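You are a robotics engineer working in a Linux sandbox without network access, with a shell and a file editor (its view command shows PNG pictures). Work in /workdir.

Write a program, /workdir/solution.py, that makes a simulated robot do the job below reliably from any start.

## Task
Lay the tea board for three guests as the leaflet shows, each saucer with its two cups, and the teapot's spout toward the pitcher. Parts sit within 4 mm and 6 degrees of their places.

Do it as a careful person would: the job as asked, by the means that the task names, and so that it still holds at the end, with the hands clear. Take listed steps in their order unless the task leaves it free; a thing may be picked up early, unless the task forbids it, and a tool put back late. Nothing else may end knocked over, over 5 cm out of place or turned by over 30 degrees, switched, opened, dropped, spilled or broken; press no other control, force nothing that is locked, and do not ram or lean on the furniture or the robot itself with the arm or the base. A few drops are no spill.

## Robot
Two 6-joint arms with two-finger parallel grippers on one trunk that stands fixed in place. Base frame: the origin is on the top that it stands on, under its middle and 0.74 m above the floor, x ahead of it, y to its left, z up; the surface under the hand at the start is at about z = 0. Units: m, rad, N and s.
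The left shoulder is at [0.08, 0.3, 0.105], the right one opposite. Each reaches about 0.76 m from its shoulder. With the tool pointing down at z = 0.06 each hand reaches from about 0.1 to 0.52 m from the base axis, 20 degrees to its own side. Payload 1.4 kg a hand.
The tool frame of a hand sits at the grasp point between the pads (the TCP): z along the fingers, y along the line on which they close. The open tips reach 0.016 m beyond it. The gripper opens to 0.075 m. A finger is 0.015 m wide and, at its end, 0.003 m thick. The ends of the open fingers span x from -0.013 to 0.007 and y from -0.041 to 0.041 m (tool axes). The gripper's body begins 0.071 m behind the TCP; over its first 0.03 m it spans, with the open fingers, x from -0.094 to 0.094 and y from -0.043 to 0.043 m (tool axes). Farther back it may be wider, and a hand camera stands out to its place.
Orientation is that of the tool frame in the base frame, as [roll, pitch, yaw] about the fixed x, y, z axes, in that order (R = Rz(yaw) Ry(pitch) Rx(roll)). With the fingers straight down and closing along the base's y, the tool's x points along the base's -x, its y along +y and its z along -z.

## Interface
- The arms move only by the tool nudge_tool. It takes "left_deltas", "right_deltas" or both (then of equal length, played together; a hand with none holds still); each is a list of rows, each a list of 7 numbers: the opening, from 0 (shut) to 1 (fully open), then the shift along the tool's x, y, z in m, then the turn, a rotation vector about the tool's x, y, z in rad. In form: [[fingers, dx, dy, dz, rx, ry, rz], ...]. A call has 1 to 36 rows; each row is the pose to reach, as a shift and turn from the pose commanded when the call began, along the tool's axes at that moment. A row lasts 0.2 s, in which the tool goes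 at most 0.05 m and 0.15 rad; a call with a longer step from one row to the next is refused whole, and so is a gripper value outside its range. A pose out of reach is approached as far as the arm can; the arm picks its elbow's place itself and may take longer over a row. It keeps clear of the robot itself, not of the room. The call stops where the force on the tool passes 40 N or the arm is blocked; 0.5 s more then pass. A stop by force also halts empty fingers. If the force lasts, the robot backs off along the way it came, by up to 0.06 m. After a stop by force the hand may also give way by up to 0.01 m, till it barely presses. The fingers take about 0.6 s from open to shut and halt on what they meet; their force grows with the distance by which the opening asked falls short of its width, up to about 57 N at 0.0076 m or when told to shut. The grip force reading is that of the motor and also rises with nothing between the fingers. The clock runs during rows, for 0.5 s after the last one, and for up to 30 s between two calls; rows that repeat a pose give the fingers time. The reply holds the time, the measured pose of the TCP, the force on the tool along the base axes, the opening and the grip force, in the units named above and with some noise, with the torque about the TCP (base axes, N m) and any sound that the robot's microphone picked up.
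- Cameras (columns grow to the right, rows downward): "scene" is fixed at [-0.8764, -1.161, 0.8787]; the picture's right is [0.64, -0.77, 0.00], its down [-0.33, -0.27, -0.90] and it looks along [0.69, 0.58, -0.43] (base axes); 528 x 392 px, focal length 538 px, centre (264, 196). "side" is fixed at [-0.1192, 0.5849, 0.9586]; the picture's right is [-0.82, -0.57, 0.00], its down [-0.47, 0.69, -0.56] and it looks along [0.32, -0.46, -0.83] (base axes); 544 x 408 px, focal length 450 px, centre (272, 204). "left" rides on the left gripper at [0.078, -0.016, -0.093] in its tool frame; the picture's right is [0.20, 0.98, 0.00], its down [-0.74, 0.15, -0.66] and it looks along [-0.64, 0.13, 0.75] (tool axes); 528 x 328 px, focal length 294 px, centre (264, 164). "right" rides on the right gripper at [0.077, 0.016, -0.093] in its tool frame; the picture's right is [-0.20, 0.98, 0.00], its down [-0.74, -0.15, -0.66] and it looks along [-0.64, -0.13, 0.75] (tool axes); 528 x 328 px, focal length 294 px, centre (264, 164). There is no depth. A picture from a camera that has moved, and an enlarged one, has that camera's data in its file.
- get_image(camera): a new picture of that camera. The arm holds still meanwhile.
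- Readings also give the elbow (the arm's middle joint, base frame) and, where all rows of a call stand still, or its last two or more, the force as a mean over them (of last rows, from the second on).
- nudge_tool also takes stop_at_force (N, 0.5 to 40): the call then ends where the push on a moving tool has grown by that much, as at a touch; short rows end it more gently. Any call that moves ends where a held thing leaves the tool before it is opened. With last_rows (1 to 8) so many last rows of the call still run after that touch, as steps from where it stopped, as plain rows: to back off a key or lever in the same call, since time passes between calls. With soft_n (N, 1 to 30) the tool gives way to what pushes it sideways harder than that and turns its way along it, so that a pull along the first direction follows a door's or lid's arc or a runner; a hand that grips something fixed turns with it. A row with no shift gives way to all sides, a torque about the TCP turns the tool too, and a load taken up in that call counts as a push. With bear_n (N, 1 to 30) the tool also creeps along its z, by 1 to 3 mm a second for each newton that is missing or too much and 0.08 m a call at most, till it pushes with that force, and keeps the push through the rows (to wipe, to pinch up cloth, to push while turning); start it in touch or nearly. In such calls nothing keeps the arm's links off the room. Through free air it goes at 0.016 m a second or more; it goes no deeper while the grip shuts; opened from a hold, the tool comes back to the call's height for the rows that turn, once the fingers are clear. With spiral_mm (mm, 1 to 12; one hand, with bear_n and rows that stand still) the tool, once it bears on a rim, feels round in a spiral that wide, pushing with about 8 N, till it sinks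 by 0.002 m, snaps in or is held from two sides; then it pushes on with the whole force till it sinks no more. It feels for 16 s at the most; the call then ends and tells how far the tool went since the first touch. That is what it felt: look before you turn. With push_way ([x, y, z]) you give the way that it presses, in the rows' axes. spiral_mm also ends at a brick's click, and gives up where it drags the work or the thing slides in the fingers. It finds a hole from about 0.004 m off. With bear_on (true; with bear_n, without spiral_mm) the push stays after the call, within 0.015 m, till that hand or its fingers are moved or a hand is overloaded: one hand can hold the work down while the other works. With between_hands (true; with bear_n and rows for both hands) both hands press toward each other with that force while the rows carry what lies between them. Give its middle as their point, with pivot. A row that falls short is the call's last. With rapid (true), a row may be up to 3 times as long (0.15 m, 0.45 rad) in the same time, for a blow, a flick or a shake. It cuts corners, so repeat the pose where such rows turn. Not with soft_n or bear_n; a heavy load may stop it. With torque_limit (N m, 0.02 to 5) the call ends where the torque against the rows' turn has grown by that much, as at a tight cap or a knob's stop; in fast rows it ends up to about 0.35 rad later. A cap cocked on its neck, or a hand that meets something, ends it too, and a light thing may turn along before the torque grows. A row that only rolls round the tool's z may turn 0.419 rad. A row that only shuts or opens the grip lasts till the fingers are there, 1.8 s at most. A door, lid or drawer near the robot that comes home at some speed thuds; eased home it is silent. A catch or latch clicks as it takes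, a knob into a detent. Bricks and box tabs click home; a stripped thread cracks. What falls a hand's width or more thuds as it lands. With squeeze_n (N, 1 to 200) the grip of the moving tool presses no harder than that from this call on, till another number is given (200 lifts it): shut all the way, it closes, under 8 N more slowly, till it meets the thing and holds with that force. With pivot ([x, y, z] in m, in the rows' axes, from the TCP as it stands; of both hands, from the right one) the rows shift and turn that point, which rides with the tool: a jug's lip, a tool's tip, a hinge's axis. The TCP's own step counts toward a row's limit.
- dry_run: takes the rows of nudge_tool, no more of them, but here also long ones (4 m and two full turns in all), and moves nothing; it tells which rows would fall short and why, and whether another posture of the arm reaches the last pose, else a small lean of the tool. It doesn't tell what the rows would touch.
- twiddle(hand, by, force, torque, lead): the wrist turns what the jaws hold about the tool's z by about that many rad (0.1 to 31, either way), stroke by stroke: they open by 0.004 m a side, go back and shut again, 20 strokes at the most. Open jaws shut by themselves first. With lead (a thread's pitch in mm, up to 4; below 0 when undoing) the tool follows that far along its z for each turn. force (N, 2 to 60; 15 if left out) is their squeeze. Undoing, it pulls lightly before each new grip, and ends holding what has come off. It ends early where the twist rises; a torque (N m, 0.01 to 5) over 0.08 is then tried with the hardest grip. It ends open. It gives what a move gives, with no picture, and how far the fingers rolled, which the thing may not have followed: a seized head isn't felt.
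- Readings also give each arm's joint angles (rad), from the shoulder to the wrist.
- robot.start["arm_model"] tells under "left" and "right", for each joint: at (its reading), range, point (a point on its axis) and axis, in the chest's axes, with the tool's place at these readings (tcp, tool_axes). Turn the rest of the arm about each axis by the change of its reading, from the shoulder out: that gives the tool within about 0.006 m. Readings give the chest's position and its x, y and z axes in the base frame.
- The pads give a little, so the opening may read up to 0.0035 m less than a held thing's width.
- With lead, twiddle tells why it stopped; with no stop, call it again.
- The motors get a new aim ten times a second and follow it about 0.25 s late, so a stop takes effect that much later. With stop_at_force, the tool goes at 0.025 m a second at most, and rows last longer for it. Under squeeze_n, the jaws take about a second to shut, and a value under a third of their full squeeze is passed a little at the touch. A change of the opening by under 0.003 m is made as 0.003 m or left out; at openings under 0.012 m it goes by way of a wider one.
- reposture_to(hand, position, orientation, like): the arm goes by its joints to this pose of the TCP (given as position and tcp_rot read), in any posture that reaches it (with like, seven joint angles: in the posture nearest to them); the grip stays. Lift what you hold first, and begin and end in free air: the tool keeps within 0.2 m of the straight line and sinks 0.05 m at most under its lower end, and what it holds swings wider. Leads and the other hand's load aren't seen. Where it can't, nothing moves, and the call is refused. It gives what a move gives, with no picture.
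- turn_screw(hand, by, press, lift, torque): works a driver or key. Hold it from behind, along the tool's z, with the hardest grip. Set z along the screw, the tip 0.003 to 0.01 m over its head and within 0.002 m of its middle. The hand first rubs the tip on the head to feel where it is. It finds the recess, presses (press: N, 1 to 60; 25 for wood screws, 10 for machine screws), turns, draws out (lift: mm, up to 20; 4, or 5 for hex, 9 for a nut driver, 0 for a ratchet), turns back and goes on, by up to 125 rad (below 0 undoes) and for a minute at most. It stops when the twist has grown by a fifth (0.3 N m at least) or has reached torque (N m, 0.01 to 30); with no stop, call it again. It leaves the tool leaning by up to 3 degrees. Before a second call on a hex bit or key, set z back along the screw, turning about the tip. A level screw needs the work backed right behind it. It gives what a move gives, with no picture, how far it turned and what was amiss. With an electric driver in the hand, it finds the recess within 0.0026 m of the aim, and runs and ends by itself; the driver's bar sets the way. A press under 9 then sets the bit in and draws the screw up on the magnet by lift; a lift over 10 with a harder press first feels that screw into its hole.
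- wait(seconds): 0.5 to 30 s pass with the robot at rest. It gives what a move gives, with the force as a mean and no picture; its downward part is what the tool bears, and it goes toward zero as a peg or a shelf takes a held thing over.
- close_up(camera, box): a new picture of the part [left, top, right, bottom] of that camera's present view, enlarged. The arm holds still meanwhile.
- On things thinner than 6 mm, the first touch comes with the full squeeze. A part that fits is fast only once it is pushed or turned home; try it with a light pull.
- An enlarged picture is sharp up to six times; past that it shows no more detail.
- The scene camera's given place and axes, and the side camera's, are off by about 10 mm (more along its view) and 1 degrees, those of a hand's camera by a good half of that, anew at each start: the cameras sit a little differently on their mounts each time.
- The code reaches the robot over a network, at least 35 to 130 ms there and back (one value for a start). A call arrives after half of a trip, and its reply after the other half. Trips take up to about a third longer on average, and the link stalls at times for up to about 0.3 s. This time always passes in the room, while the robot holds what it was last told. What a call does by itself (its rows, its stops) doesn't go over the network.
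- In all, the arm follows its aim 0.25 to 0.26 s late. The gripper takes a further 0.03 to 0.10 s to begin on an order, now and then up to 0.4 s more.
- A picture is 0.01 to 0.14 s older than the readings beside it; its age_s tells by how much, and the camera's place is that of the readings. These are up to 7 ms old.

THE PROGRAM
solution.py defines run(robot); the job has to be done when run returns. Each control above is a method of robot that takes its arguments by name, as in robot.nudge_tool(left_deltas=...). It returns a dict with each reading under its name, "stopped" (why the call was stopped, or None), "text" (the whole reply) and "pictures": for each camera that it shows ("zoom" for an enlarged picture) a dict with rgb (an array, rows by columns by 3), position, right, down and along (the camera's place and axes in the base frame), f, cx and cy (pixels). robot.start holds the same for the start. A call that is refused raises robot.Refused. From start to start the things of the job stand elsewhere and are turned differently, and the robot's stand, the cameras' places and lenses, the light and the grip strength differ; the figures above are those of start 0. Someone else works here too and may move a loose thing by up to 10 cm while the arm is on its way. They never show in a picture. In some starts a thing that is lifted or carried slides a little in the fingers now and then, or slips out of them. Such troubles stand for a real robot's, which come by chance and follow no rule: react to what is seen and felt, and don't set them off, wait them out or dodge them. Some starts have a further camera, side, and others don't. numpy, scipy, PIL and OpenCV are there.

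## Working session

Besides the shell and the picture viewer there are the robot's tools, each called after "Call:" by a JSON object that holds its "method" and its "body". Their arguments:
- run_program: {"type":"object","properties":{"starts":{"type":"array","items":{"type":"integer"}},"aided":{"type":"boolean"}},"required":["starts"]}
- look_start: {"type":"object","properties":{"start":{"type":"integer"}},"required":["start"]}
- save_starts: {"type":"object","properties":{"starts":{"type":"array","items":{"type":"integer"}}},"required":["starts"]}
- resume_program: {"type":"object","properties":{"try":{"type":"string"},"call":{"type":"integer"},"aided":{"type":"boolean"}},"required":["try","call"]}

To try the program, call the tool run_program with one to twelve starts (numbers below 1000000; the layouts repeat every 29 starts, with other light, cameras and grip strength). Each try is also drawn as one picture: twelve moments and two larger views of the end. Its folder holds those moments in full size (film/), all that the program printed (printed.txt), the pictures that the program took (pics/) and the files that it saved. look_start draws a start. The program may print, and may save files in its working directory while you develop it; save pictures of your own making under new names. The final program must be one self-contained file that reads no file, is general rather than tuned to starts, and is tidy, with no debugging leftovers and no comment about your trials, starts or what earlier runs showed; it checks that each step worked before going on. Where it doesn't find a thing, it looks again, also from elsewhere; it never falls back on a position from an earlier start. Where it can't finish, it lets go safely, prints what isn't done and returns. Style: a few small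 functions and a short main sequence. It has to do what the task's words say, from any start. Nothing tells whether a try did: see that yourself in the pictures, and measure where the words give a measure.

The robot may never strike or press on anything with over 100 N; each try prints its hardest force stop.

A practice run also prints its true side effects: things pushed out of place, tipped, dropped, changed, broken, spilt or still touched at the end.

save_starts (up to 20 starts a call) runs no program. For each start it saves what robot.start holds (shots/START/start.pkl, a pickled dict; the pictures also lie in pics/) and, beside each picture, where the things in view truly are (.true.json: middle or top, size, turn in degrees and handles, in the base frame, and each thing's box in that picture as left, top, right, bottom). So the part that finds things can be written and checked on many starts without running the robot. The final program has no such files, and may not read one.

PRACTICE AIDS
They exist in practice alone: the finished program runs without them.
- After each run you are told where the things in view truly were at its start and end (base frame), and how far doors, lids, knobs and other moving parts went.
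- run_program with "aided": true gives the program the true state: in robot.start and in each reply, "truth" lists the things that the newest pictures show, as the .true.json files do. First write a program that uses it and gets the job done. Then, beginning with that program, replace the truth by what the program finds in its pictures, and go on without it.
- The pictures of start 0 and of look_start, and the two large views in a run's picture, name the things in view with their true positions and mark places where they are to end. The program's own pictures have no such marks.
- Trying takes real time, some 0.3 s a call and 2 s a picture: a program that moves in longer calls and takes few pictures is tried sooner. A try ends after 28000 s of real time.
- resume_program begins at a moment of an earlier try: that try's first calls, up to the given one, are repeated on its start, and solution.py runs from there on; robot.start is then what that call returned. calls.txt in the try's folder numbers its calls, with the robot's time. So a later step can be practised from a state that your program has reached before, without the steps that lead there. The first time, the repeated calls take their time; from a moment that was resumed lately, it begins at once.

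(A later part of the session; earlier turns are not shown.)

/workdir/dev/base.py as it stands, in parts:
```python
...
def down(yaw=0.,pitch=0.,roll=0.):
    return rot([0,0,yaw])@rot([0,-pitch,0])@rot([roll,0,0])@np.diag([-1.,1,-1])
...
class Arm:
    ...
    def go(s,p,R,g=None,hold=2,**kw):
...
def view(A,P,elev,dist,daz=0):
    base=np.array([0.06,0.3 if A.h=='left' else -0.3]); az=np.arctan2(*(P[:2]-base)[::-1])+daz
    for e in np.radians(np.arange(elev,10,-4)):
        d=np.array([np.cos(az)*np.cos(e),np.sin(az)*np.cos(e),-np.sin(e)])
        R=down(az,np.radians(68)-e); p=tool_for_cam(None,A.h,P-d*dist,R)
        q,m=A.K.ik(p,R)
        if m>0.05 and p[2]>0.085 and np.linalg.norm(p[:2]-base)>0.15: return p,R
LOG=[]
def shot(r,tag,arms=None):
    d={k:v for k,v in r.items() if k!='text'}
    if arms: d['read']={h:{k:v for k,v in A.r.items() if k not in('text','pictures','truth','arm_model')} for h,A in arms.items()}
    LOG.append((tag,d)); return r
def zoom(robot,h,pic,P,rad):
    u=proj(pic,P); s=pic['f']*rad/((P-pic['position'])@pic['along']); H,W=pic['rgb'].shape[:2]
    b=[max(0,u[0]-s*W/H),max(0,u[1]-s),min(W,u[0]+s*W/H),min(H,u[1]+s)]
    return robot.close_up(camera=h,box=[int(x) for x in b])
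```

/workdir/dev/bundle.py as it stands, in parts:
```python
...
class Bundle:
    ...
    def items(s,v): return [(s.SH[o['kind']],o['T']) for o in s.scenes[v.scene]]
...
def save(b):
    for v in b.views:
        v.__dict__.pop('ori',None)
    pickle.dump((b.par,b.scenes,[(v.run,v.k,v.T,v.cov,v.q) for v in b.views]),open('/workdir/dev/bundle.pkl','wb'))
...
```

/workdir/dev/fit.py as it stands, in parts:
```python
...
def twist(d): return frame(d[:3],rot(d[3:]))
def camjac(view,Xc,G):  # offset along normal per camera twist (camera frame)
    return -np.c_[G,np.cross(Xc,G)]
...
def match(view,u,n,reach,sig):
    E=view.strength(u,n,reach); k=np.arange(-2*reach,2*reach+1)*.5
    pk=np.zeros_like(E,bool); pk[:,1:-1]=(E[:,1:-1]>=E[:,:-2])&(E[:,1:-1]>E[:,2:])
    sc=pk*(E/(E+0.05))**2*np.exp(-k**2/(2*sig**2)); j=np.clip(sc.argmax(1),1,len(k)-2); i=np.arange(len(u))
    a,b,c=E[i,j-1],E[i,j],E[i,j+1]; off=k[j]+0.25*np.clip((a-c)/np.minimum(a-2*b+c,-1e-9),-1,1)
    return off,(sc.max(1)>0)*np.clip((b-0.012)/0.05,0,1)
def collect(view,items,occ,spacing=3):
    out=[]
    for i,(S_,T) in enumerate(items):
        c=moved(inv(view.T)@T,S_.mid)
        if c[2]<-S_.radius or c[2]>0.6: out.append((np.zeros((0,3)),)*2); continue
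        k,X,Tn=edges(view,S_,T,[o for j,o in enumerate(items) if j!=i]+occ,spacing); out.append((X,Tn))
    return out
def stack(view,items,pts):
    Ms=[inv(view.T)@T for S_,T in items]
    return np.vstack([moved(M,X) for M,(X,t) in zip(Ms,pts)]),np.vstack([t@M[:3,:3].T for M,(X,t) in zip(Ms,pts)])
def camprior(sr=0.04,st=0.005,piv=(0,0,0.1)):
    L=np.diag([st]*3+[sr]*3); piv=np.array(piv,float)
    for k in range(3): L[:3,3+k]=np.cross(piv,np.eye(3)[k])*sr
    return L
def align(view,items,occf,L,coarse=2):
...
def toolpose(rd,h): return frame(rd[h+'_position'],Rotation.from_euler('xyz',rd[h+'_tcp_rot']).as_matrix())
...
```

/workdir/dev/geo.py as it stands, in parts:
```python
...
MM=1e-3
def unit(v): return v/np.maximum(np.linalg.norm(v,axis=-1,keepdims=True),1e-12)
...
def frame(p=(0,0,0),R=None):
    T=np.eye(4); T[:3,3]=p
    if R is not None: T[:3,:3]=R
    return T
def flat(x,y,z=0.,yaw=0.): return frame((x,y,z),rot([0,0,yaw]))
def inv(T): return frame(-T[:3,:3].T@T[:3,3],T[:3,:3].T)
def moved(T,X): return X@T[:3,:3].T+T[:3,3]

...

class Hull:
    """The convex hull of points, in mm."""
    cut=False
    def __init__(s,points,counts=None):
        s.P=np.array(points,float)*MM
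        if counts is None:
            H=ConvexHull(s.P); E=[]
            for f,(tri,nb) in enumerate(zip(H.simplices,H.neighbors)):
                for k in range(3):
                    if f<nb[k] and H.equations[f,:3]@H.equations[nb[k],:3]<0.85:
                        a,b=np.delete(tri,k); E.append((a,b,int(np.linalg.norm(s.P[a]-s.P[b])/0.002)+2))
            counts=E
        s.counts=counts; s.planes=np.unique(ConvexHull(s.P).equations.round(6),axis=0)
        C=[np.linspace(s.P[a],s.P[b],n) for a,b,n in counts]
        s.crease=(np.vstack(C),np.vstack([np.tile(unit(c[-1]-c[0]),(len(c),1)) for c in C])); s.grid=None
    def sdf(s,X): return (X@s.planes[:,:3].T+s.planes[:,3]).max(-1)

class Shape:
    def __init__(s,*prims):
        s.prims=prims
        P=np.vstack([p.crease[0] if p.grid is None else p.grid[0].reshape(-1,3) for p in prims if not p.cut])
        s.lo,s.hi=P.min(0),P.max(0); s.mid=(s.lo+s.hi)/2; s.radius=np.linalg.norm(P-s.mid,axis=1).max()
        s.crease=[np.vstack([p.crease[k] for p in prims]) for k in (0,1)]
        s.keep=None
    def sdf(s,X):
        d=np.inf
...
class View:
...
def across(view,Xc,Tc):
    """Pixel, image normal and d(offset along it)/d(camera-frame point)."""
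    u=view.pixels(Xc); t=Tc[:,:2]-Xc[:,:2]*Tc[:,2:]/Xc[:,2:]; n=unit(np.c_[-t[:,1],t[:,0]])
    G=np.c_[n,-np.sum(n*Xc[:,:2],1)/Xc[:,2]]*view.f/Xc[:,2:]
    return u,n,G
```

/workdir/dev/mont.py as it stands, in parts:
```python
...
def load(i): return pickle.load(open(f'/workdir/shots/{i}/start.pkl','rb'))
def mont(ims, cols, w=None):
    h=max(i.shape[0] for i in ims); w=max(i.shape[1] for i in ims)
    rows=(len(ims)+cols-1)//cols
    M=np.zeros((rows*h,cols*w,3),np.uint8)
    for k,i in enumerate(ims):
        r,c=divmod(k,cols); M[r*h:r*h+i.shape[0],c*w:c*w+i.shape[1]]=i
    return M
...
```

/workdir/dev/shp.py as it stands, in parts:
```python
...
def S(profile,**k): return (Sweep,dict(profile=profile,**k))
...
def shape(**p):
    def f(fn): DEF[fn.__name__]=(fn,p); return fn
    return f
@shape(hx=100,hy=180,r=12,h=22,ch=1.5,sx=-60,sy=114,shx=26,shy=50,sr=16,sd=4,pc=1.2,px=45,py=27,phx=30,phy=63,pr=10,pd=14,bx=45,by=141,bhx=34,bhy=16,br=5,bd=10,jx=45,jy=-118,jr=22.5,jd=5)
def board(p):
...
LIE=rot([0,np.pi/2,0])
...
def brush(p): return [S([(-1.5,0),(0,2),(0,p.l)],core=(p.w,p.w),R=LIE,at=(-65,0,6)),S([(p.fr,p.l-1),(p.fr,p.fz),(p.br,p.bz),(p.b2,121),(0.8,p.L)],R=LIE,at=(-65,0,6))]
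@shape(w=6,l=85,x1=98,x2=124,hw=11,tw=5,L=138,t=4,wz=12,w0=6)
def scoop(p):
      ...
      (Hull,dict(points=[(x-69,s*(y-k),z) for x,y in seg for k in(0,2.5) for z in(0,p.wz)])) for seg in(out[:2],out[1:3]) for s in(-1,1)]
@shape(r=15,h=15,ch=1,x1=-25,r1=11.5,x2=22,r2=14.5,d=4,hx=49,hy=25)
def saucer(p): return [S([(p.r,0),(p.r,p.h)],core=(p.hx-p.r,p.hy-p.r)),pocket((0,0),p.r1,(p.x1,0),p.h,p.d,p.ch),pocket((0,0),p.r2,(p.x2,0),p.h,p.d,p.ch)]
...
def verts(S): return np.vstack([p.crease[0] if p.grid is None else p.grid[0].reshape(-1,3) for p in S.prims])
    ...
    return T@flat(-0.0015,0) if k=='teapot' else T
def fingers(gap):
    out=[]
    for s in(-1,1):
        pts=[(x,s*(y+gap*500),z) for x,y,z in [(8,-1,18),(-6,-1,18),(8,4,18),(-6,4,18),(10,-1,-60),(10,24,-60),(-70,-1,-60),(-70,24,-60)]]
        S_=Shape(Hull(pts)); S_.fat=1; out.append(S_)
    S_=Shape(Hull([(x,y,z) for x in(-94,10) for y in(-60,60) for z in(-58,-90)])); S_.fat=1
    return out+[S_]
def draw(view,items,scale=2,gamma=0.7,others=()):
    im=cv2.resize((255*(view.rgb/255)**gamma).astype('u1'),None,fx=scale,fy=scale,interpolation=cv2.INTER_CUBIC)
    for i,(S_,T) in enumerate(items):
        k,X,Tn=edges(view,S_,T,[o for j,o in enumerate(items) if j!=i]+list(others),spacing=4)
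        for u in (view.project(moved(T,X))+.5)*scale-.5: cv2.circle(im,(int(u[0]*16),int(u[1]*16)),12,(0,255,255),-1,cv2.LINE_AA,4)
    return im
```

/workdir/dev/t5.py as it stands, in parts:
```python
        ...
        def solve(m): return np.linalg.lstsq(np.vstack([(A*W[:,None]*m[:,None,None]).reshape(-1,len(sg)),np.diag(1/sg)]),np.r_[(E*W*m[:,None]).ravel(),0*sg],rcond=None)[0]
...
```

```bash
cd /workdir
cp dev/base.py solution.py; cat >> solution.py <<'E'
def run(robot):
    import time
    arms={h:Arm(robot,h) for h in('left','right')}
    rng=np.random.default_rng(1); M=[]
    t0=time.time()
    for h,A in arms.items():
        sg=1 if h=='left' else -1
        for k in range(5):
            R=down(rng.uniform(-0.8,0.8),rng.uniform(0.2,0.6),rng.uniform(-0.2,0.2)); p=np.array([rng.uniform(0.28,0.48),sg*rng.uniform(0.2,0.4),0.16])
            r=A.go(p,R,hold=0); M.append((h,'big',A.p,A.R,A.q,{k:v for k,v in r.items() if k.startswith(h) or k=='time'}))
            r=robot.wait(seconds=1); M.append((h,'wait',A.p,A.R,A.q,{k:v for k,v in r.items() if k.startswith(h) or k=='time'}))
            d=rng.standard_normal(3); d/=np.linalg.norm(d)
            for s in [1,1,1,1,-1,-1,-1,-1,-1,-1,-1,-1] if k<2 else rng.uniform(-6,6,8):
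                if k>=2: d=rng.standard_normal(3)*0.6
                r=A.go(A.p+d*s*0.001,R,hold=0); M.append((h,'small',A.p,A.R,A.q,{k:v for k,v in r.items() if k.startswith(h) or k=='time'}))
    print('calls',len(M),time.time()-t0); t0=time.time()
    import os; print(os.cpu_count(),os.getcwd(),os.path.exists('/workdir/dev'))
    x=np.random.rand(1000,1000); t0=time.time()
    for i in range(20): np.sin(x)
    print('bench',time.time()-t0)
    for t in robot.start['truth']:
        if not any(n in t['name'] for n in('pan','infuser','pitcher','green','scoop','grate','teapot')): continue
        P=np.array(t['centre']); h='left' if P[1]>0.1 else 'right'; A=arms[h]
        for elev,dist,daz in((72,0.19,0.3),(40,0.2,-0.5),(22,0.3,0.2)):
            v=view(A,P,elev,dist,daz)
            if v is None: continue
            A.go(*v); t0=time.time()
            r=shot(robot.get_image(camera=h),t['name']+' full',arms)
            shot(zoom(robot,h,r['pictures'][h],P,max(t['size'])*0.35+0.03),t['name'],arms)
    print('2 pics',time.time()-t0)
    pickle.dump(LOG,open('log.pkl','wb')); pickle.dump(M,open('moves.pkl','wb'))
E
python3 -c "
import numpy as np,time
x=np.random.rand(1000,1000); t0=time.time()
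for i in range(20): np.sin(x)
print('bench',time.time()-t0)"
```

```text
bench 0.22406005859375
```

Call:
{"method": "run_program", "body": {"starts": [13], "aided": true}}

```text
start 13: the program ran to its end; ended at 163 s after 182 calls; force stops 0; side effects: none; picture: runs/010_start13/film.png
truly, at the start (base frame, m): drip pan middle [0.193, -0.031, 0.015], turned -134.0 degrees; bamboo grate middle [0.325, -0.076, 0.009], turned -75.0 degrees; clay teapot middle [0.465, -0.082, 0.031], turned -88.0 degrees; teapot infuser middle [0.124, -0.174, 0.024], turned 74.0 degrees; clay lid middle [0.346, -0.269, 0.016], turned 165.0 degrees; sharing pitcher middle [0.551, -0.025, 0.033], turned -95.0 degrees; copper strainer middle [0.56, -0.208, 0.01], turned -31.0 degrees; tool block middle [0.465, -0.244, 0.025], turned 148.0 degrees; bamboo scoop middle [0.529, 0.297, 0.006], turned 23.0 degrees; pot brush middle [0.552, 0.131, 0.006], turned -169.0 degrees; green oblong saucer middle [0.361, 0.471, 0.008], turned 89.0 degrees; green tasting cup middle [0.173, 0.271, 0.015], turned -146.0 degrees; green aroma cup middle [0.579, 0.603, 0.025], turned 127.0 degrees; white oblong saucer middle [0.513, 0.459, 0.008], turned -78.0 degrees; white tasting cup middle [0.295, 0.574, 0.015], turned -99.0 degrees; white aroma cup middle [0.652, 0.477, 0.025], turned 47.0 degrees
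truly, at the end (base frame, m): drip pan middle [0.193, -0.031, 0.015], turned -134.0 degrees; bamboo grate middle [0.325, -0.076, 0.009], turned -75.0 degrees; clay teapot middle [0.465, -0.082, 0.031], turned -88.0 degrees; teapot infuser middle [0.124, -0.174, 0.024], turned 74.0 degrees; clay lid middle [0.346, -0.269, 0.016], turned 165.0 degrees; sharing pitcher middle [0.551, -0.025, 0.033], turned -95.0 degrees; copper strainer middle [0.56, -0.208, 0.01], turned -31.0 degrees; tool block middle [0.465, -0.244, 0.025], turned 148.0 degrees; bamboo scoop middle [0.529, 0.297, 0.006], turned 23.0 degrees; pot brush middle [0.552, 0.131, 0.006], turned -169.0 degrees; green oblong saucer middle [0.361, 0.471, 0.008], turned 89.0 degrees; green tasting cup middle [0.173, 0.271, 0.015], turned -146.0 degrees; green aroma cup middle [0.579, 0.603, 0.025], turned 127.0 degrees; white oblong saucer middle [0.513, 0.459, 0.008], turned -78.0 degrees; white tasting cup middle [0.295, 0.574, 0.015], turned -99.0 degrees; white aroma cup middle [0.652, 0.477, 0.025], turned 47.0 degrees
calls 116 78.86433267593384
2 /workdir/runs/010_start13 True
bench 0.20939350128173828
["right hand out of reach, approached as far as the arm can: row 6 (row 6: the arm would meet the robot's body; short by 0.011 m and 0.122 rad)"]
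2 pics 1.210747241973877
```

```bash
cd /workdir; cat > dev/t6.py <<'E'
import pickle,numpy as np
np.set_printoptions(precision=1,suppress=True,linewidth=190)
M=pickle.load(open('/workdir/runs/010_start13/moves.pkl','rb'))
pq=None;pm=None
for i,(h,tag,p,R,q,r) in enumerate(M):
    m=np.array(r[h+'_joint angles'])[[0,1,3,4,5,6]]
    if pq is not None and i<48: print(tag.ljust(5),'dcmd',np.clip((q-pq)*1e3,-99,99).round().astype(int),'moved',np.clip((m-pm)*1e3,-99,99).round().astype(int),'lag',((q-m)*1e3).round().astype(int),'perr',(np.array(r[h+'_position'])-p)*1e3,r[h+'_ft_force'])
    pq,pm=q,m
E
python3 dev/t6.py
```

```text
wait  dcmd [0 0 0 0 0 0] moved [0 0 1 0 0 0] lag [  1  -5   6 -11  -5   5] perr [-0.4  1.  -0.6] [2.4, 0.7, 1.2]
small dcmd [ 2  2 -5  3  1  1] moved [ 0  0 -3  0  0  0] lag [ 3 -3  4 -8 -4  7] perr [-0.4  1.8 -0.6] [-1.5, 1.4, -3.0]
small dcmd [ 2  2 -5  3  1  1] moved [ 3  2 -5  0  0  2] lag [ 2 -3  4 -5 -3  6] perr [ 0.3  1.3 -0.2] [-0.3, 1.1, -0.4]
small dcmd [ 2  2 -5  3  1  1] moved [ 0  3 -7  1  0  0] lag [ 3 -3  6 -3 -3  7] perr [1.3 1.4 1.1] [-3.3, 1.3, -1.0]
small dcmd [ 2  2 -5  3  1  1] moved [ 0  0 -4  0  0  0] lag [ 5 -1  5 -1 -2  9] perr [1.3 1.9 1. ] [-3.5, -0.2, -1.7]
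small dcmd [-2 -2  5 -3 -1 -1] moved [0 0 4 0 0 0] lag [ 3 -3  6 -3 -3  7] perr [1.3 1.4 1. ] [1.6, -0.1, 1.0]
small dcmd [-2 -2  5 -3 -1 -1] moved [0 0 5 0 0 0] lag [ 2 -6  6 -6 -3  6] perr [ 0.3  1.1 -0.9] [2.7, -0.1, 1.3]
small dcmd [-2 -2  5 -3 -1 -1] moved [-1 -1  5  0  0  0] lag [ 1 -7  6 -9 -4  5] perr [-0.5  1.1 -1.1] [2.8, 0.5, 1.9]
small dcmd [-2 -2  5 -3 -1 -1] moved [0 0 0 0 0 0] lag [ -1  -9  12 -12  -5   3] perr [-0.   0.5 -0.5] [3.1, 0.4, 1.3]
small dcmd [-2 -2  5 -3 -1 -1] moved [-2 -6 12 -3  0  0] lag [  0  -5   5 -11  -6   2] perr [-1.1  0.6 -1.3] [4.0, -0.5, 1.3]
small dcmd [-2 -2  5 -3 -1 -1] moved [-2 -3  4 -2  0 -2] lag [  0  -4   6 -12  -7   3] perr [-1.   0.8 -1. ] [2.8, -0.9, 0.7]
small dcmd [-2 -2  5 -3 -1 -1] moved [ 0 -2  7 -5  0  0] lag [ -1  -4   4 -10  -8   1] perr [-0.9  0.3 -1.5] [3.6, -0.3, 1.6]
small dcmd [-2 -2  5 -3 -1 -1] moved [-3 -3  5 -2 -2  0] lag [  0  -3   4 -11  -7   0] perr [-1.3  0.7 -1.1] [2.7, -0.9, 2.4]
big   dcmd [ 99  67 -99  99  99  99] moved [ 99  59 -99  99  99  99] lag [ 1  5 -6  6  5  3] perr [ 0.1 -0.6 -0.1] [-1.0, 0.3, 0.1]
wait  dcmd [0 0 0 0 0 0] moved [-1  2 -2  1  0  0] lag [ 2  3 -4  5  5  3] perr [ 0.2 -0.5 -0. ] [-1.0, 0.1, -2.0]
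small dcmd [ 2  0 -3  3  0  2] moved [ 1 -2 -2  4  0  0] lag [ 3  5 -5  5  5  5] perr [-0.2 -0.3 -0.3] [-1.5, 0.1, -1.7]
small dcmd [ 2  0 -3  3  0  2] moved [ 2  2 -5  3  0  1] lag [ 2  3 -4  5  6  6] perr [ 0.3 -0.3 -0. ] [-2.2, 1.3, -1.7]
small dcmd [ 2  0 -3  3  0  2] moved [ 4  0 -4  5  0  4] lag [ 0  3 -3  3  6  4] perr [-0.1 -0.9  0.3] [-2.5, 1.0, -2.0]
small dcmd [ 2  0 -3  3  0  2] moved [0 0 0 0 0 0] lag [ 2  3 -6  7  6  6] perr [ 0.  -0.3 -0.4] [-1.4, 0.2, -1.1]
small dcmd [-2  0  3 -3  0 -2] moved [0 0 0 0 0 0] lag [ 0  3 -3  3  6  4] perr [-0.1 -0.9  0.4] [-0.7, 0.6, -0.8]
small dcmd [-2  0  3 -3  0 -2] moved [-2  0  0 -1  0  0] lag [0 3 0 1 6 2] perr [-0.2 -1.   0.7] [-0.2, 0.6, 0.0]
small dcmd [-2  0  3 -3  0 -2] moved [-2  0  2  0  0  0] lag [ 1  3  2 -2  5  0] perr [-0.8 -0.9  0.7] [0.3, -0.1, 1.4]
small dcmd [-2  0  3 -3  0 -2] moved [-2  0  7 -4  0  0] lag [ 1  3 -2 -2  5 -2] perr [-1.6 -1.1  0.1] [1.6, -0.5, 1.7]
small dcmd [-2  0  3 -3  0 -2] moved [-1  0  4 -3  0  0] lag [ 0  2 -3 -2  5 -4] perr [-1.6 -0.9 -0. ] [2.3, -1.0, 1.9]
small dcmd [-2  0  3 -3  0 -2] moved [ 0  0  1 -4  0  0] lag [-2  2 -1 -2  4 -5] perr [-0.8 -1.5  0.2] [-0.3, -0.7, 1.6]
small dcmd [-2  0  3 -3  0 -2] moved [-4  0  0 -1  0 -2] lag [ 0  2  3 -4  4 -5] perr [-0.9 -1.1  1. ] [-0.3, -0.6, 0.7]
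small dcmd [-2  0  3 -3  0 -2] moved [-2  0  6 -6  0 -2] lag [ 0  2  0 -1  4 -5] perr [-0.8 -0.8  0.2] [-0.2, 0.4, 1.1]
big   dcmd [-99 -99  99  19 -99 -99] moved [-99 -99  99  16 -99 -99] lag [-2 -7  5  1 -4 -5] perr [ 1.5  0.4 -0.8] [1.4, -0.5, 0.8]
wait  dcmd [0 0 0 0 0 0] moved [ 0 -2  1  0  2  0] lag [-2 -5  4  1 -6 -5] perr [ 1.4  0.4 -0.8] [1.2, -0.1, 1.2]
small dcmd [  1 -11 -16  27   0   1] moved [ -2 -10 -12  24   0   0] lag [ 1 -6 -1  4 -6 -4] perr [ 0.8  0.5 -2.1] [0.7, -0.2, -0.7]
small dcmd [-3  5 -1 -2  0 -3] moved [-2  0 -2  0  0 -3] lag [ 0 -2  0  2 -7 -4] perr [-0.1  0.7 -1.1] [-1.3, -0.5, -1.4]
small dcmd [-1 -2  1  0  0 -1] moved [0 0 0 0 0 0] lag [ 0 -3  1  2 -7 -4] perr [ 0.4  0.7 -1. ] [-0.4, -0.5, -1.3]
small dcmd [-2  9 -9  1  0 -2] moved [-5  7 -7  4 -2 -6] lag [ 3 -2 -1 -1 -5  0] perr [-0.4  1.4 -0.5] [-3.0, -0.9, -2.4]
small dcmd [ 1  8 -7 -2  0  2] moved [ 2  6 -5 -2  0  0] lag [ 2  1 -3  0 -5  1] perr [-1.1  0.9 -1.1] [-1.9, -1.5, -1.1]
small dcmd [ 6 -1 -7  6  1  6] moved [  5   0 -10   5   0   2] lag [ 3  0  0  1 -4  5] perr [ 0.1  1.7 -0.6] [-2.8, -0.3, -0.7]
small dcmd [0 0 0 0 0 0] moved [0 0 0 0 0 0] lag [ 3  0  0  0 -4  5] perr [-0.   1.7 -0.5] [-1.0, -0.4, -0.9]
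small dcmd [-7 -7 16 -7 -1 -7] moved [-5 -1 14 -1  0  0] lag [ 1 -5  2 -6 -5 -2] perr [-0.9  0.6 -0.5] [2.7, 0.4, 2.2]
big   dcmd [ 99  54  -2 -99  99  99] moved [ 99  47   1 -99  99  99] lag [ 3  2 -1 -1  8  8] perr [-1.2 -0.6 -0.6] [-2.6, 2.0, -1.3]
wait  dcmd [0 0 0 0 0 0] moved [ 2  2 -1  0  2  5] lag [ 1  0  0 -1  6  3] perr [-0.6 -0.5 -0.1] [-0.2, 1.2, 1.1]
small dcmd [ 7  2 -9 11  2  8] moved [ 7  0 -7  9  2  7] lag [ 1  1 -2  1  6  3] perr [-0.1 -1.1 -0.4] [-1.8, 2.7, -1.6]
small dcmd [ 5  1 -4  5  1  5] moved [ 3  1 -4  3  0  6] lag [ 3  1 -2  3  7  3] perr [ 0.3 -0.7 -0.2] [-2.2, 2.4, -1.8]
small dcmd [ -4  11 -15   2  -1  -4] moved [ -1   7 -12   2   0   0] lag [ 0  5 -4  3  6 -1] perr [-0.7 -1.  -0.5] [-1.1, 0.8, -0.3]
small dcmd [-1  2  5 -7  0 -2] moved [-2  4  3 -2  0  0] lag [ 0  3 -3 -2  5 -3] perr [-1.4 -0.8 -0.2] [0.6, -0.2, 1.3]
small dcmd [ -3 -12   7   3  -1  -4] moved [-4 -7  4  0  0 -2] lag [ 1 -2  0  1  5 -5] perr [ 0.5 -1.  -0.6] [1.8, -0.6, 1.4]
small dcmd [ 2 -7  1  7  1  2] moved [ 4 -7  2  6  0  0] lag [-1 -2 -1  2  5 -2] perr [ 0.4 -1.4 -0.9] [1.9, -0.5, 1.0]
small dcmd [ 8 -1  3  2  2  9] moved [ 5 -2  5  0  1  3] lag [ 2 -1 -3  4  6  4] perr [ 0.5 -0.7 -1. ] [3.1, -0.4, 1.8]
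small dcmd [ 0  0  1 -1  0  0] moved [0 0 0 0 0 0] lag [ 2 -1 -2  4  6  4] perr [ 0.5 -0.7 -0.8] [2.1, -0.9, 0.4]
```

```bash
cd /workdir
python3 - <<'E'
s=open('/workdir/dev/geo.py').read()
a=s.index('class Hull'); b=s.index('class Shape')
s=s[:a]+'''class Loft:
    """A bar through rectangular sections (z, x0, x1, y0, y1), in mm."""
    cut=False; grid=None
    def __init__(s,sections,at=(0,0,0),R=None,counts=None):
        s.T=frame(np.array(at)*MM,R); s.Ti=inv(s.T); s.P=P=np.array(sections,float)*MM
        C=np.stack([P[:,[i,j,0]] for i,j in((1,3),(2,3),(2,4),(1,4))])
        E=[(c[k],c[k+1]) for c in C for k in range(len(P)-1)]+[(C[i-1,k],C[i,k]) for i in range(4) for k in(0,-1)]
        s.counts=counts or [int(np.linalg.norm(a-b)/0.0015)+2 for a,b in E]
        L=[np.linspace(a,b,n) for (a,b),n in zip(E,s.counts)]
        s.crease=(moved(s.T,np.vstack(L)),np.vstack([np.tile(unit(c[-1]-c[0]),(len(c),1)) for c in L])@s.T[:3,:3].T)
    def sdf(s,X):
        X=moved(s.Ti,X); z=X[...,2]; x0,x1,y0,y1=[np.interp(z,s.P[:,0],c) for c in s.P.T[1:]]
        q=np.stack([np.maximum(x0-X[...,0],X[...,0]-x1),np.maximum(y0-X[...,1],X[...,1]-y1),np.maximum(s.P[0,0]-z,z-s.P[-1,0])])
        return np.linalg.norm(np.maximum(q,0),axis=0)+np.minimum(q.max(0),0)

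'''+s[b:]
open('/workdir/dev/geo.py','w').write(s)
s=open('/workdir/dev/shp.py').read()
a=s.index("@shape(w=6,l=85,x1"); b=s.index("@shape(r=15,h=15")
s=s[:a]+'''@shape(w=6,l=85,x1=98,x2=124,hw=11,tw=6,L=138,t=3.5,wz=9,w0=6,wt=2.5,w1=10)
def scoop(p):
    k=dict(R=LIE,at=(-69,0,6)); out=[(p.l,p.w0,p.w1),(p.x1,p.hw,p.w1),(p.x2,p.hw,p.wz),(p.L,p.tw,0)]
    return [S([(-1.5,0),(0,2),(0,p.l)],core=(p.w,p.w),**k),(Loft,dict(sections=[(z,6-p.t,6,-y,y) for z,y,h in out],**k))]+[
      (Loft,dict(sections=[(z,6-h,6,*sorted((s*y,s*(y-p.wt)))) for z,y,h in out[:3]],**k)) for s in(-1,1)]
'''+s[b:]
a=s.index("def fingers"); b=s.index("def draw")
s=s[:a]+'''FP=dict(zt=12,t0=-6,t1=4,to=2.5,a0=-14,a1=5.5,ao=4.5,b0=-31,b1=6.5,bo=10,bi=0.5,c0=-49,c1=7,co=17,ci=1.8,zb=-55,d0=-70,d1=7,do=21,di=3,ai=0,ti=0)
def finger(s,p=None,like=None,fat=0):
    p=P({**FP,**(p or {})}); rows=[(p.zb,p.d0,p.d1,p.di,p.do),(-38,p.c0,p.c1,p.ci,p.co),(-18,p.b0,p.b1,p.bi,p.bo),(2,p.a0,p.a1,p.ai,p.ao),(p.zt+fat,p.t0,p.t1,p.ti,p.to)]
    return Shape(Loft([(z,x0-fat,x1+fat,*sorted((s*(a-fat),s*(b+fat)))) for z,x0,x1,a,b in rows],counts=like.prims[0].counts if like else None))
def fingers(gap):
    out=[]
    for s in(-1,1):
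        rows=[(-60,-70,11,-2,25),(18,-8,9,-2,5)]
        out.append(Shape(Loft([(z,x0,x1,*sorted((s*(a+gap*500),s*(b+gap*500)))) for z,x0,x1,a,b in rows])))
    return out+[Shape(Loft([(-90,-94,10,-60,60),(-58,-94,10,-60,60)]))]
'''+s[b:]
s=s.replace("@shape(r=15,h=15,ch=1,","@shape(r=16,h=13,ch=0.8,").replace("r=12,h=22,ch=1.5,sx=-60,sy=114","r=16,h=25,ch=1.5,sx=-61,sy=113").replace("px=45,py=27,phx=30,phy=63,pr=10,pd=14,bx=45,by=141,bhx=34,bhy=16,br=5,bd=10,jx=45","px=41,py=25,phx=30,phy=63,pr=11,pd=16,bx=41,by=140,bhx=34,bhy=16,br=6,bd=10,jx=41")
open('/workdir/dev/shp.py','w').write(s)
E
cat > dev/t7.py <<'E'
from bundle import *
np.set_printoptions(precision=2,suppress=True,linewidth=170)
V=[]
for i in range(29):
    st=load(i)
    for h in('left','right'):
        v=View(st['pictures'][h]); v.T=inv(toolpose(st,h))@v.T; v.T0=v.T.copy(); v.gap=st[h+'_finger_gap']; v.cam=(i,h); v.own=1; V.append(v)
for h in('left','right'):
    Ts=np.array([v.T for v in V if v.cam[1]==h]); print(h,Ts[:,:3,3].mean(0)*1e3,Ts[:,:3,3].std(0)*1e3,Rotation.from_matrix(Ts[:,:3,:3]).mean().as_rotvec().round(4).tolist())
log=pickle.load(open('/workdir/runs/009_start0/log.pkl','rb'))
for tag,r in log:
    c,pic=list(r['pictures'].items())[0]
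    if tag=='fing':
        v=View(pic); v.T=inv(toolpose(r['read'][c],c))@v.T; v.T0=v.T.copy(); v.gap=r['read'][c][c+'_finger_gap']; v.cam=(0,c); v.own=1; V.append(v)
    if tag=='grip':
        v=View(pic); v.T=inv(toolpose(r['read']['left'],'left'))@v.T; v.T0=v.T.copy(); v.gap=r['read']['left']['left_finger_gap']; v.cam=('g',len(V)); v.own=0; V.append(v)
# calibrated relative poses for the outside views
D=pickle.load(open('/workdir/dev/kinerr.pkl','rb'))
par=dict(FP)
def its(v,F): return [(F[k],flat(0,s*v.gap/2)) for k,s in enumerate((-1,1))]
F=[finger(s,par) for s in(-1,1)]; first={}
for v in V:
    if v.cam in first: v.T=first[v.cam].T; continue
    first[v.cam]=v
    a=align(v,its(v,F),lambda v:[],camprior(0.008,0.003,(0,0,0)) if v.own else camprior(0.02,0.008,(0,0,0.3)))
for sig in(4,4,3,3,3,2,2,2,1.5,1.5,1.5,1.5):
    F=[finger(s,par) for s in(-1,1)]; K=len(par); idx={c:K+6*i+np.arange(6) for i,c in enumerate(first)}; n=K+6*len(idx); H=np.zeros((n,n)); g=np.zeros(n); st=[]
    dV=[np.stack([(verts(finger(s,{**par,k:x+.02},f))-verts(f))/.02 for k,x in par.items()],-1) for s,f in zip((-1,1),F)]
    for v in V:
        it=its(v,F)
        for (S_,T),(X,Tn),dv in zip(it,collect(v,it,[],4),dV):
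            m=X[:,2]>-0.052; X,Tn=X[m],Tn[m]
            if len(X)<5: continue
            M=inv(v.T)@T; Xc=moved(M,X); u,nn,G=across(v,Xc,Tn@M[:3,:3].T); off,w=match(v,u,nn,int(3*sig)+1,sig); w=w/(1+(off/(sig*.6))**2)*(0.1 if v.own else 0.5)
            J=np.c_[np.einsum('ni,nik->nk',G@M[:3,:3],dv[cKDTree(verts(S_)).query(X)[1]]),camjac(v,Xc,G)]; k=np.r_[:K,idx[v.cam]]
            H[np.ix_(k,k)]+=J.T@(J*w[:,None]); g[k]+=J.T@(w*off); st.append((np.abs(off)<1)&(w>0.005))
    for k,p in enumerate(par): w=1/9 if p!='ti' else 1e4; H[k,k]+=w+1; g[k]+=w*(FP[p]-par[p])
    for c,v in first.items():
        L=camprior(0.008,0.003,(0,0,0)) if v.own else camprior(0.03,0.01,(0,0,0.3)); Li=np.linalg.inv(L@L.T); k=idx[c]; D=inv(v.T)@v.T0; H[np.ix_(k,k)]+=Li; g[k]+=Li@np.r_[D[:3,3],Rotation.from_matrix(D[:3,:3]).as_rotvec()]
    d=np.linalg.solve(H,g)
    for k,p in enumerate(par): par[p]+=d[k]
    for v in V: v.T=v.T@twist(d[idx[v.cam]])
print(np.concatenate(st).mean(),','.join(f'{k}={x:.1f}' for k,x in par.items()))
E=np.array([np.r_[(v.T-v.T0)[:3,3]*1e3,Rotation.from_matrix(v.T[:3,:3]@v.T0[:3,:3].T).as_rotvec()*57.3] for v in V[:58]]); print(E.mean(0),E.std(0),np.abs(E).max(0)); print(E[[0,1,26,27]])
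Image.fromarray(mont([draw(v,its(v,F),1,0.55)[::-1,::-1] for v in V[-6:]+[V[3],V[62],V[65]]],3)).save('/workdir/dev/a.png')
E
python3 dev/t7.py
```

```text
left [ 77.36 -16.04 -93.48] [0.71 0.84 0.17] [-0.5995, -0.4879, 1.3037]
right [ 77.56  16.03 -92.98] [0.39 0.51 0.17] [-0.5151, -0.6325, 1.6895]
0.9023330920429868 zt=13.9,t0=-4.7,t1=6.0,to=2.6,a0=-14.7,a1=6.3,ao=4.1,b0=-32.0,b1=6.6,bo=8.5,bi=0.7,c0=-49.3,c1=6.8,co=17.1,ci=1.8,zb=-54.0,d0=-70.0,d1=6.8,do=23.7,di=2.8,ai=-0.3,ti=-0.0
[ 0.05  0.92 -1.3  -0.01 -0.04 -0.  ] [4.35 3.43 4.13 0.26 0.17 0.3 ] [ 9.77  7.41 10.75  0.71  0.46  0.69]
[[-2.28  0.4  -1.67  0.36 -0.27 -0.64]
 [ 4.81  2.05  3.52  0.55  0.26  0.48]
 [ 2.17  6.73  4.25 -0.17  0.12 -0.22]
 [-2.9   3.44 -2.62 -0.18 -0.25 -0.09]]
```

View /workdir/dev/a.png

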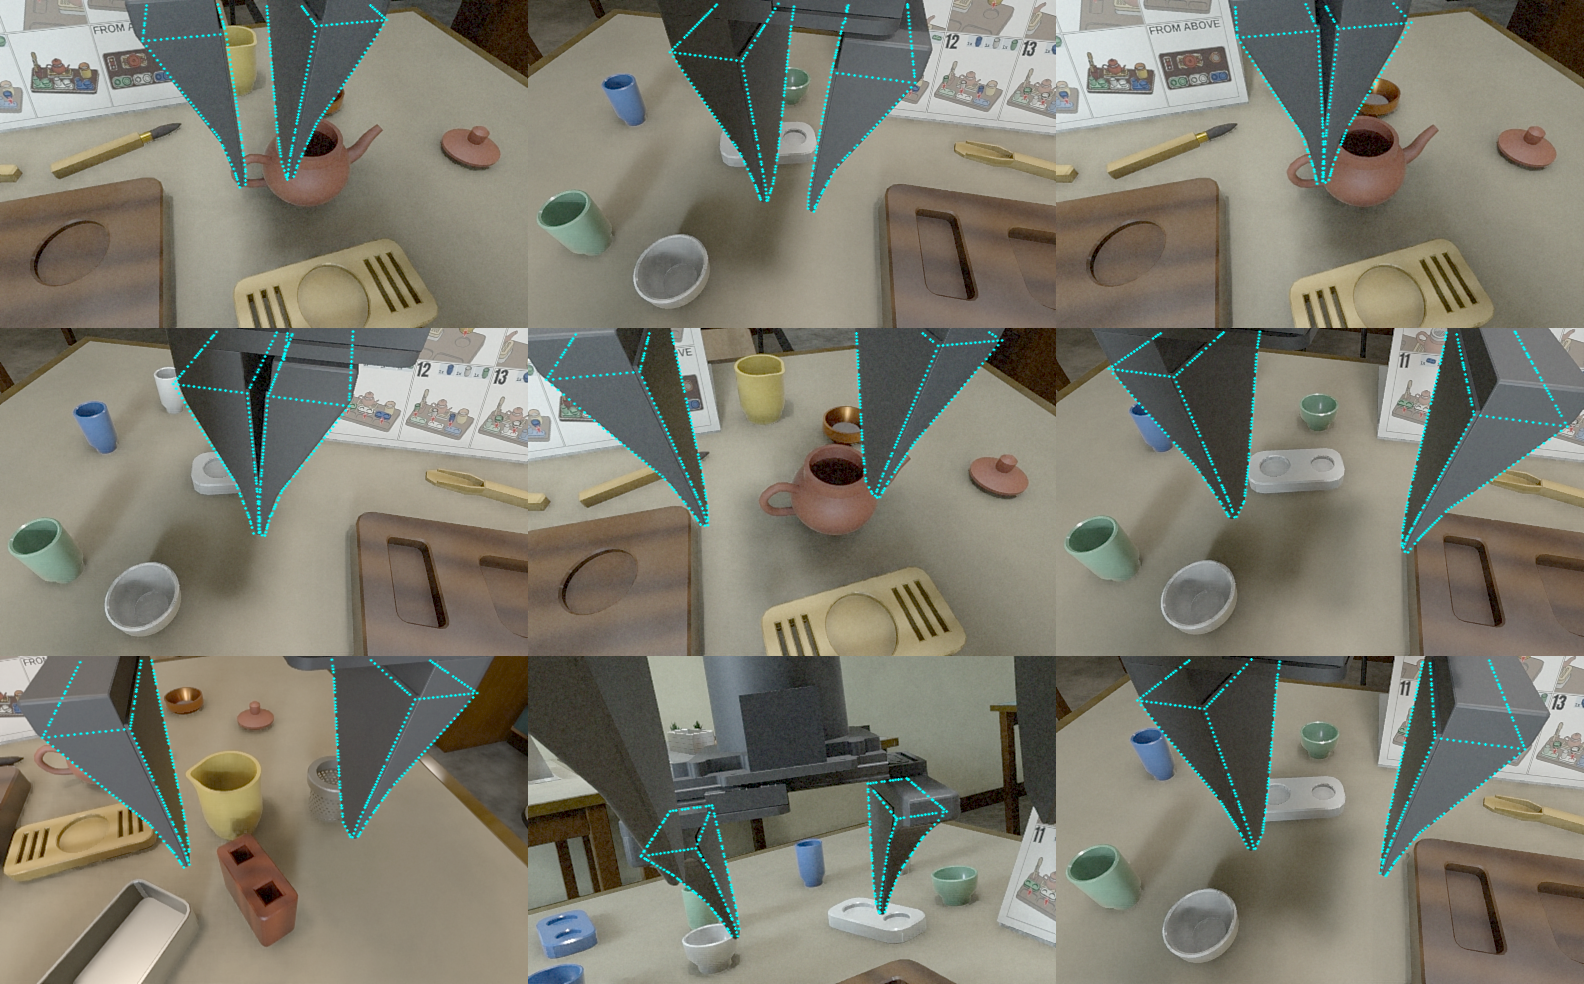

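```bash
cd /workdir; ls; ls dev; wc -l dev/*.py
```

```text
dev
pics
runs
shots
solution.py
start0
a.png
a0.png
a1.png
a2.png
a3.png
b.png
base.py
bundle.pkl
bundle.py
c.png
fit.py
geo.py
init.pkl
kin.py
kinerr.pkl
mont.py
scene0.png
scene18.png
scene27.png
scene9.png
shp.py
t1.py
t2.py
t3.py
t4.py
t5.py
t6.py
t7.py
tab.py
   74 dev/base.py
   93 dev/bundle.py
   70 dev/fit.py
  163 dev/geo.py
   38 dev/kin.py
   16 dev/mont.py
   71 dev/shp.py
   10 dev/t1.py
   23 dev/t2.py
    5 dev/t3.py
   22 dev/t4.py
   23 dev/t5.py
    8 dev/t6.py
   45 dev/t7.py
   15 dev/tab.py
  676 total
```

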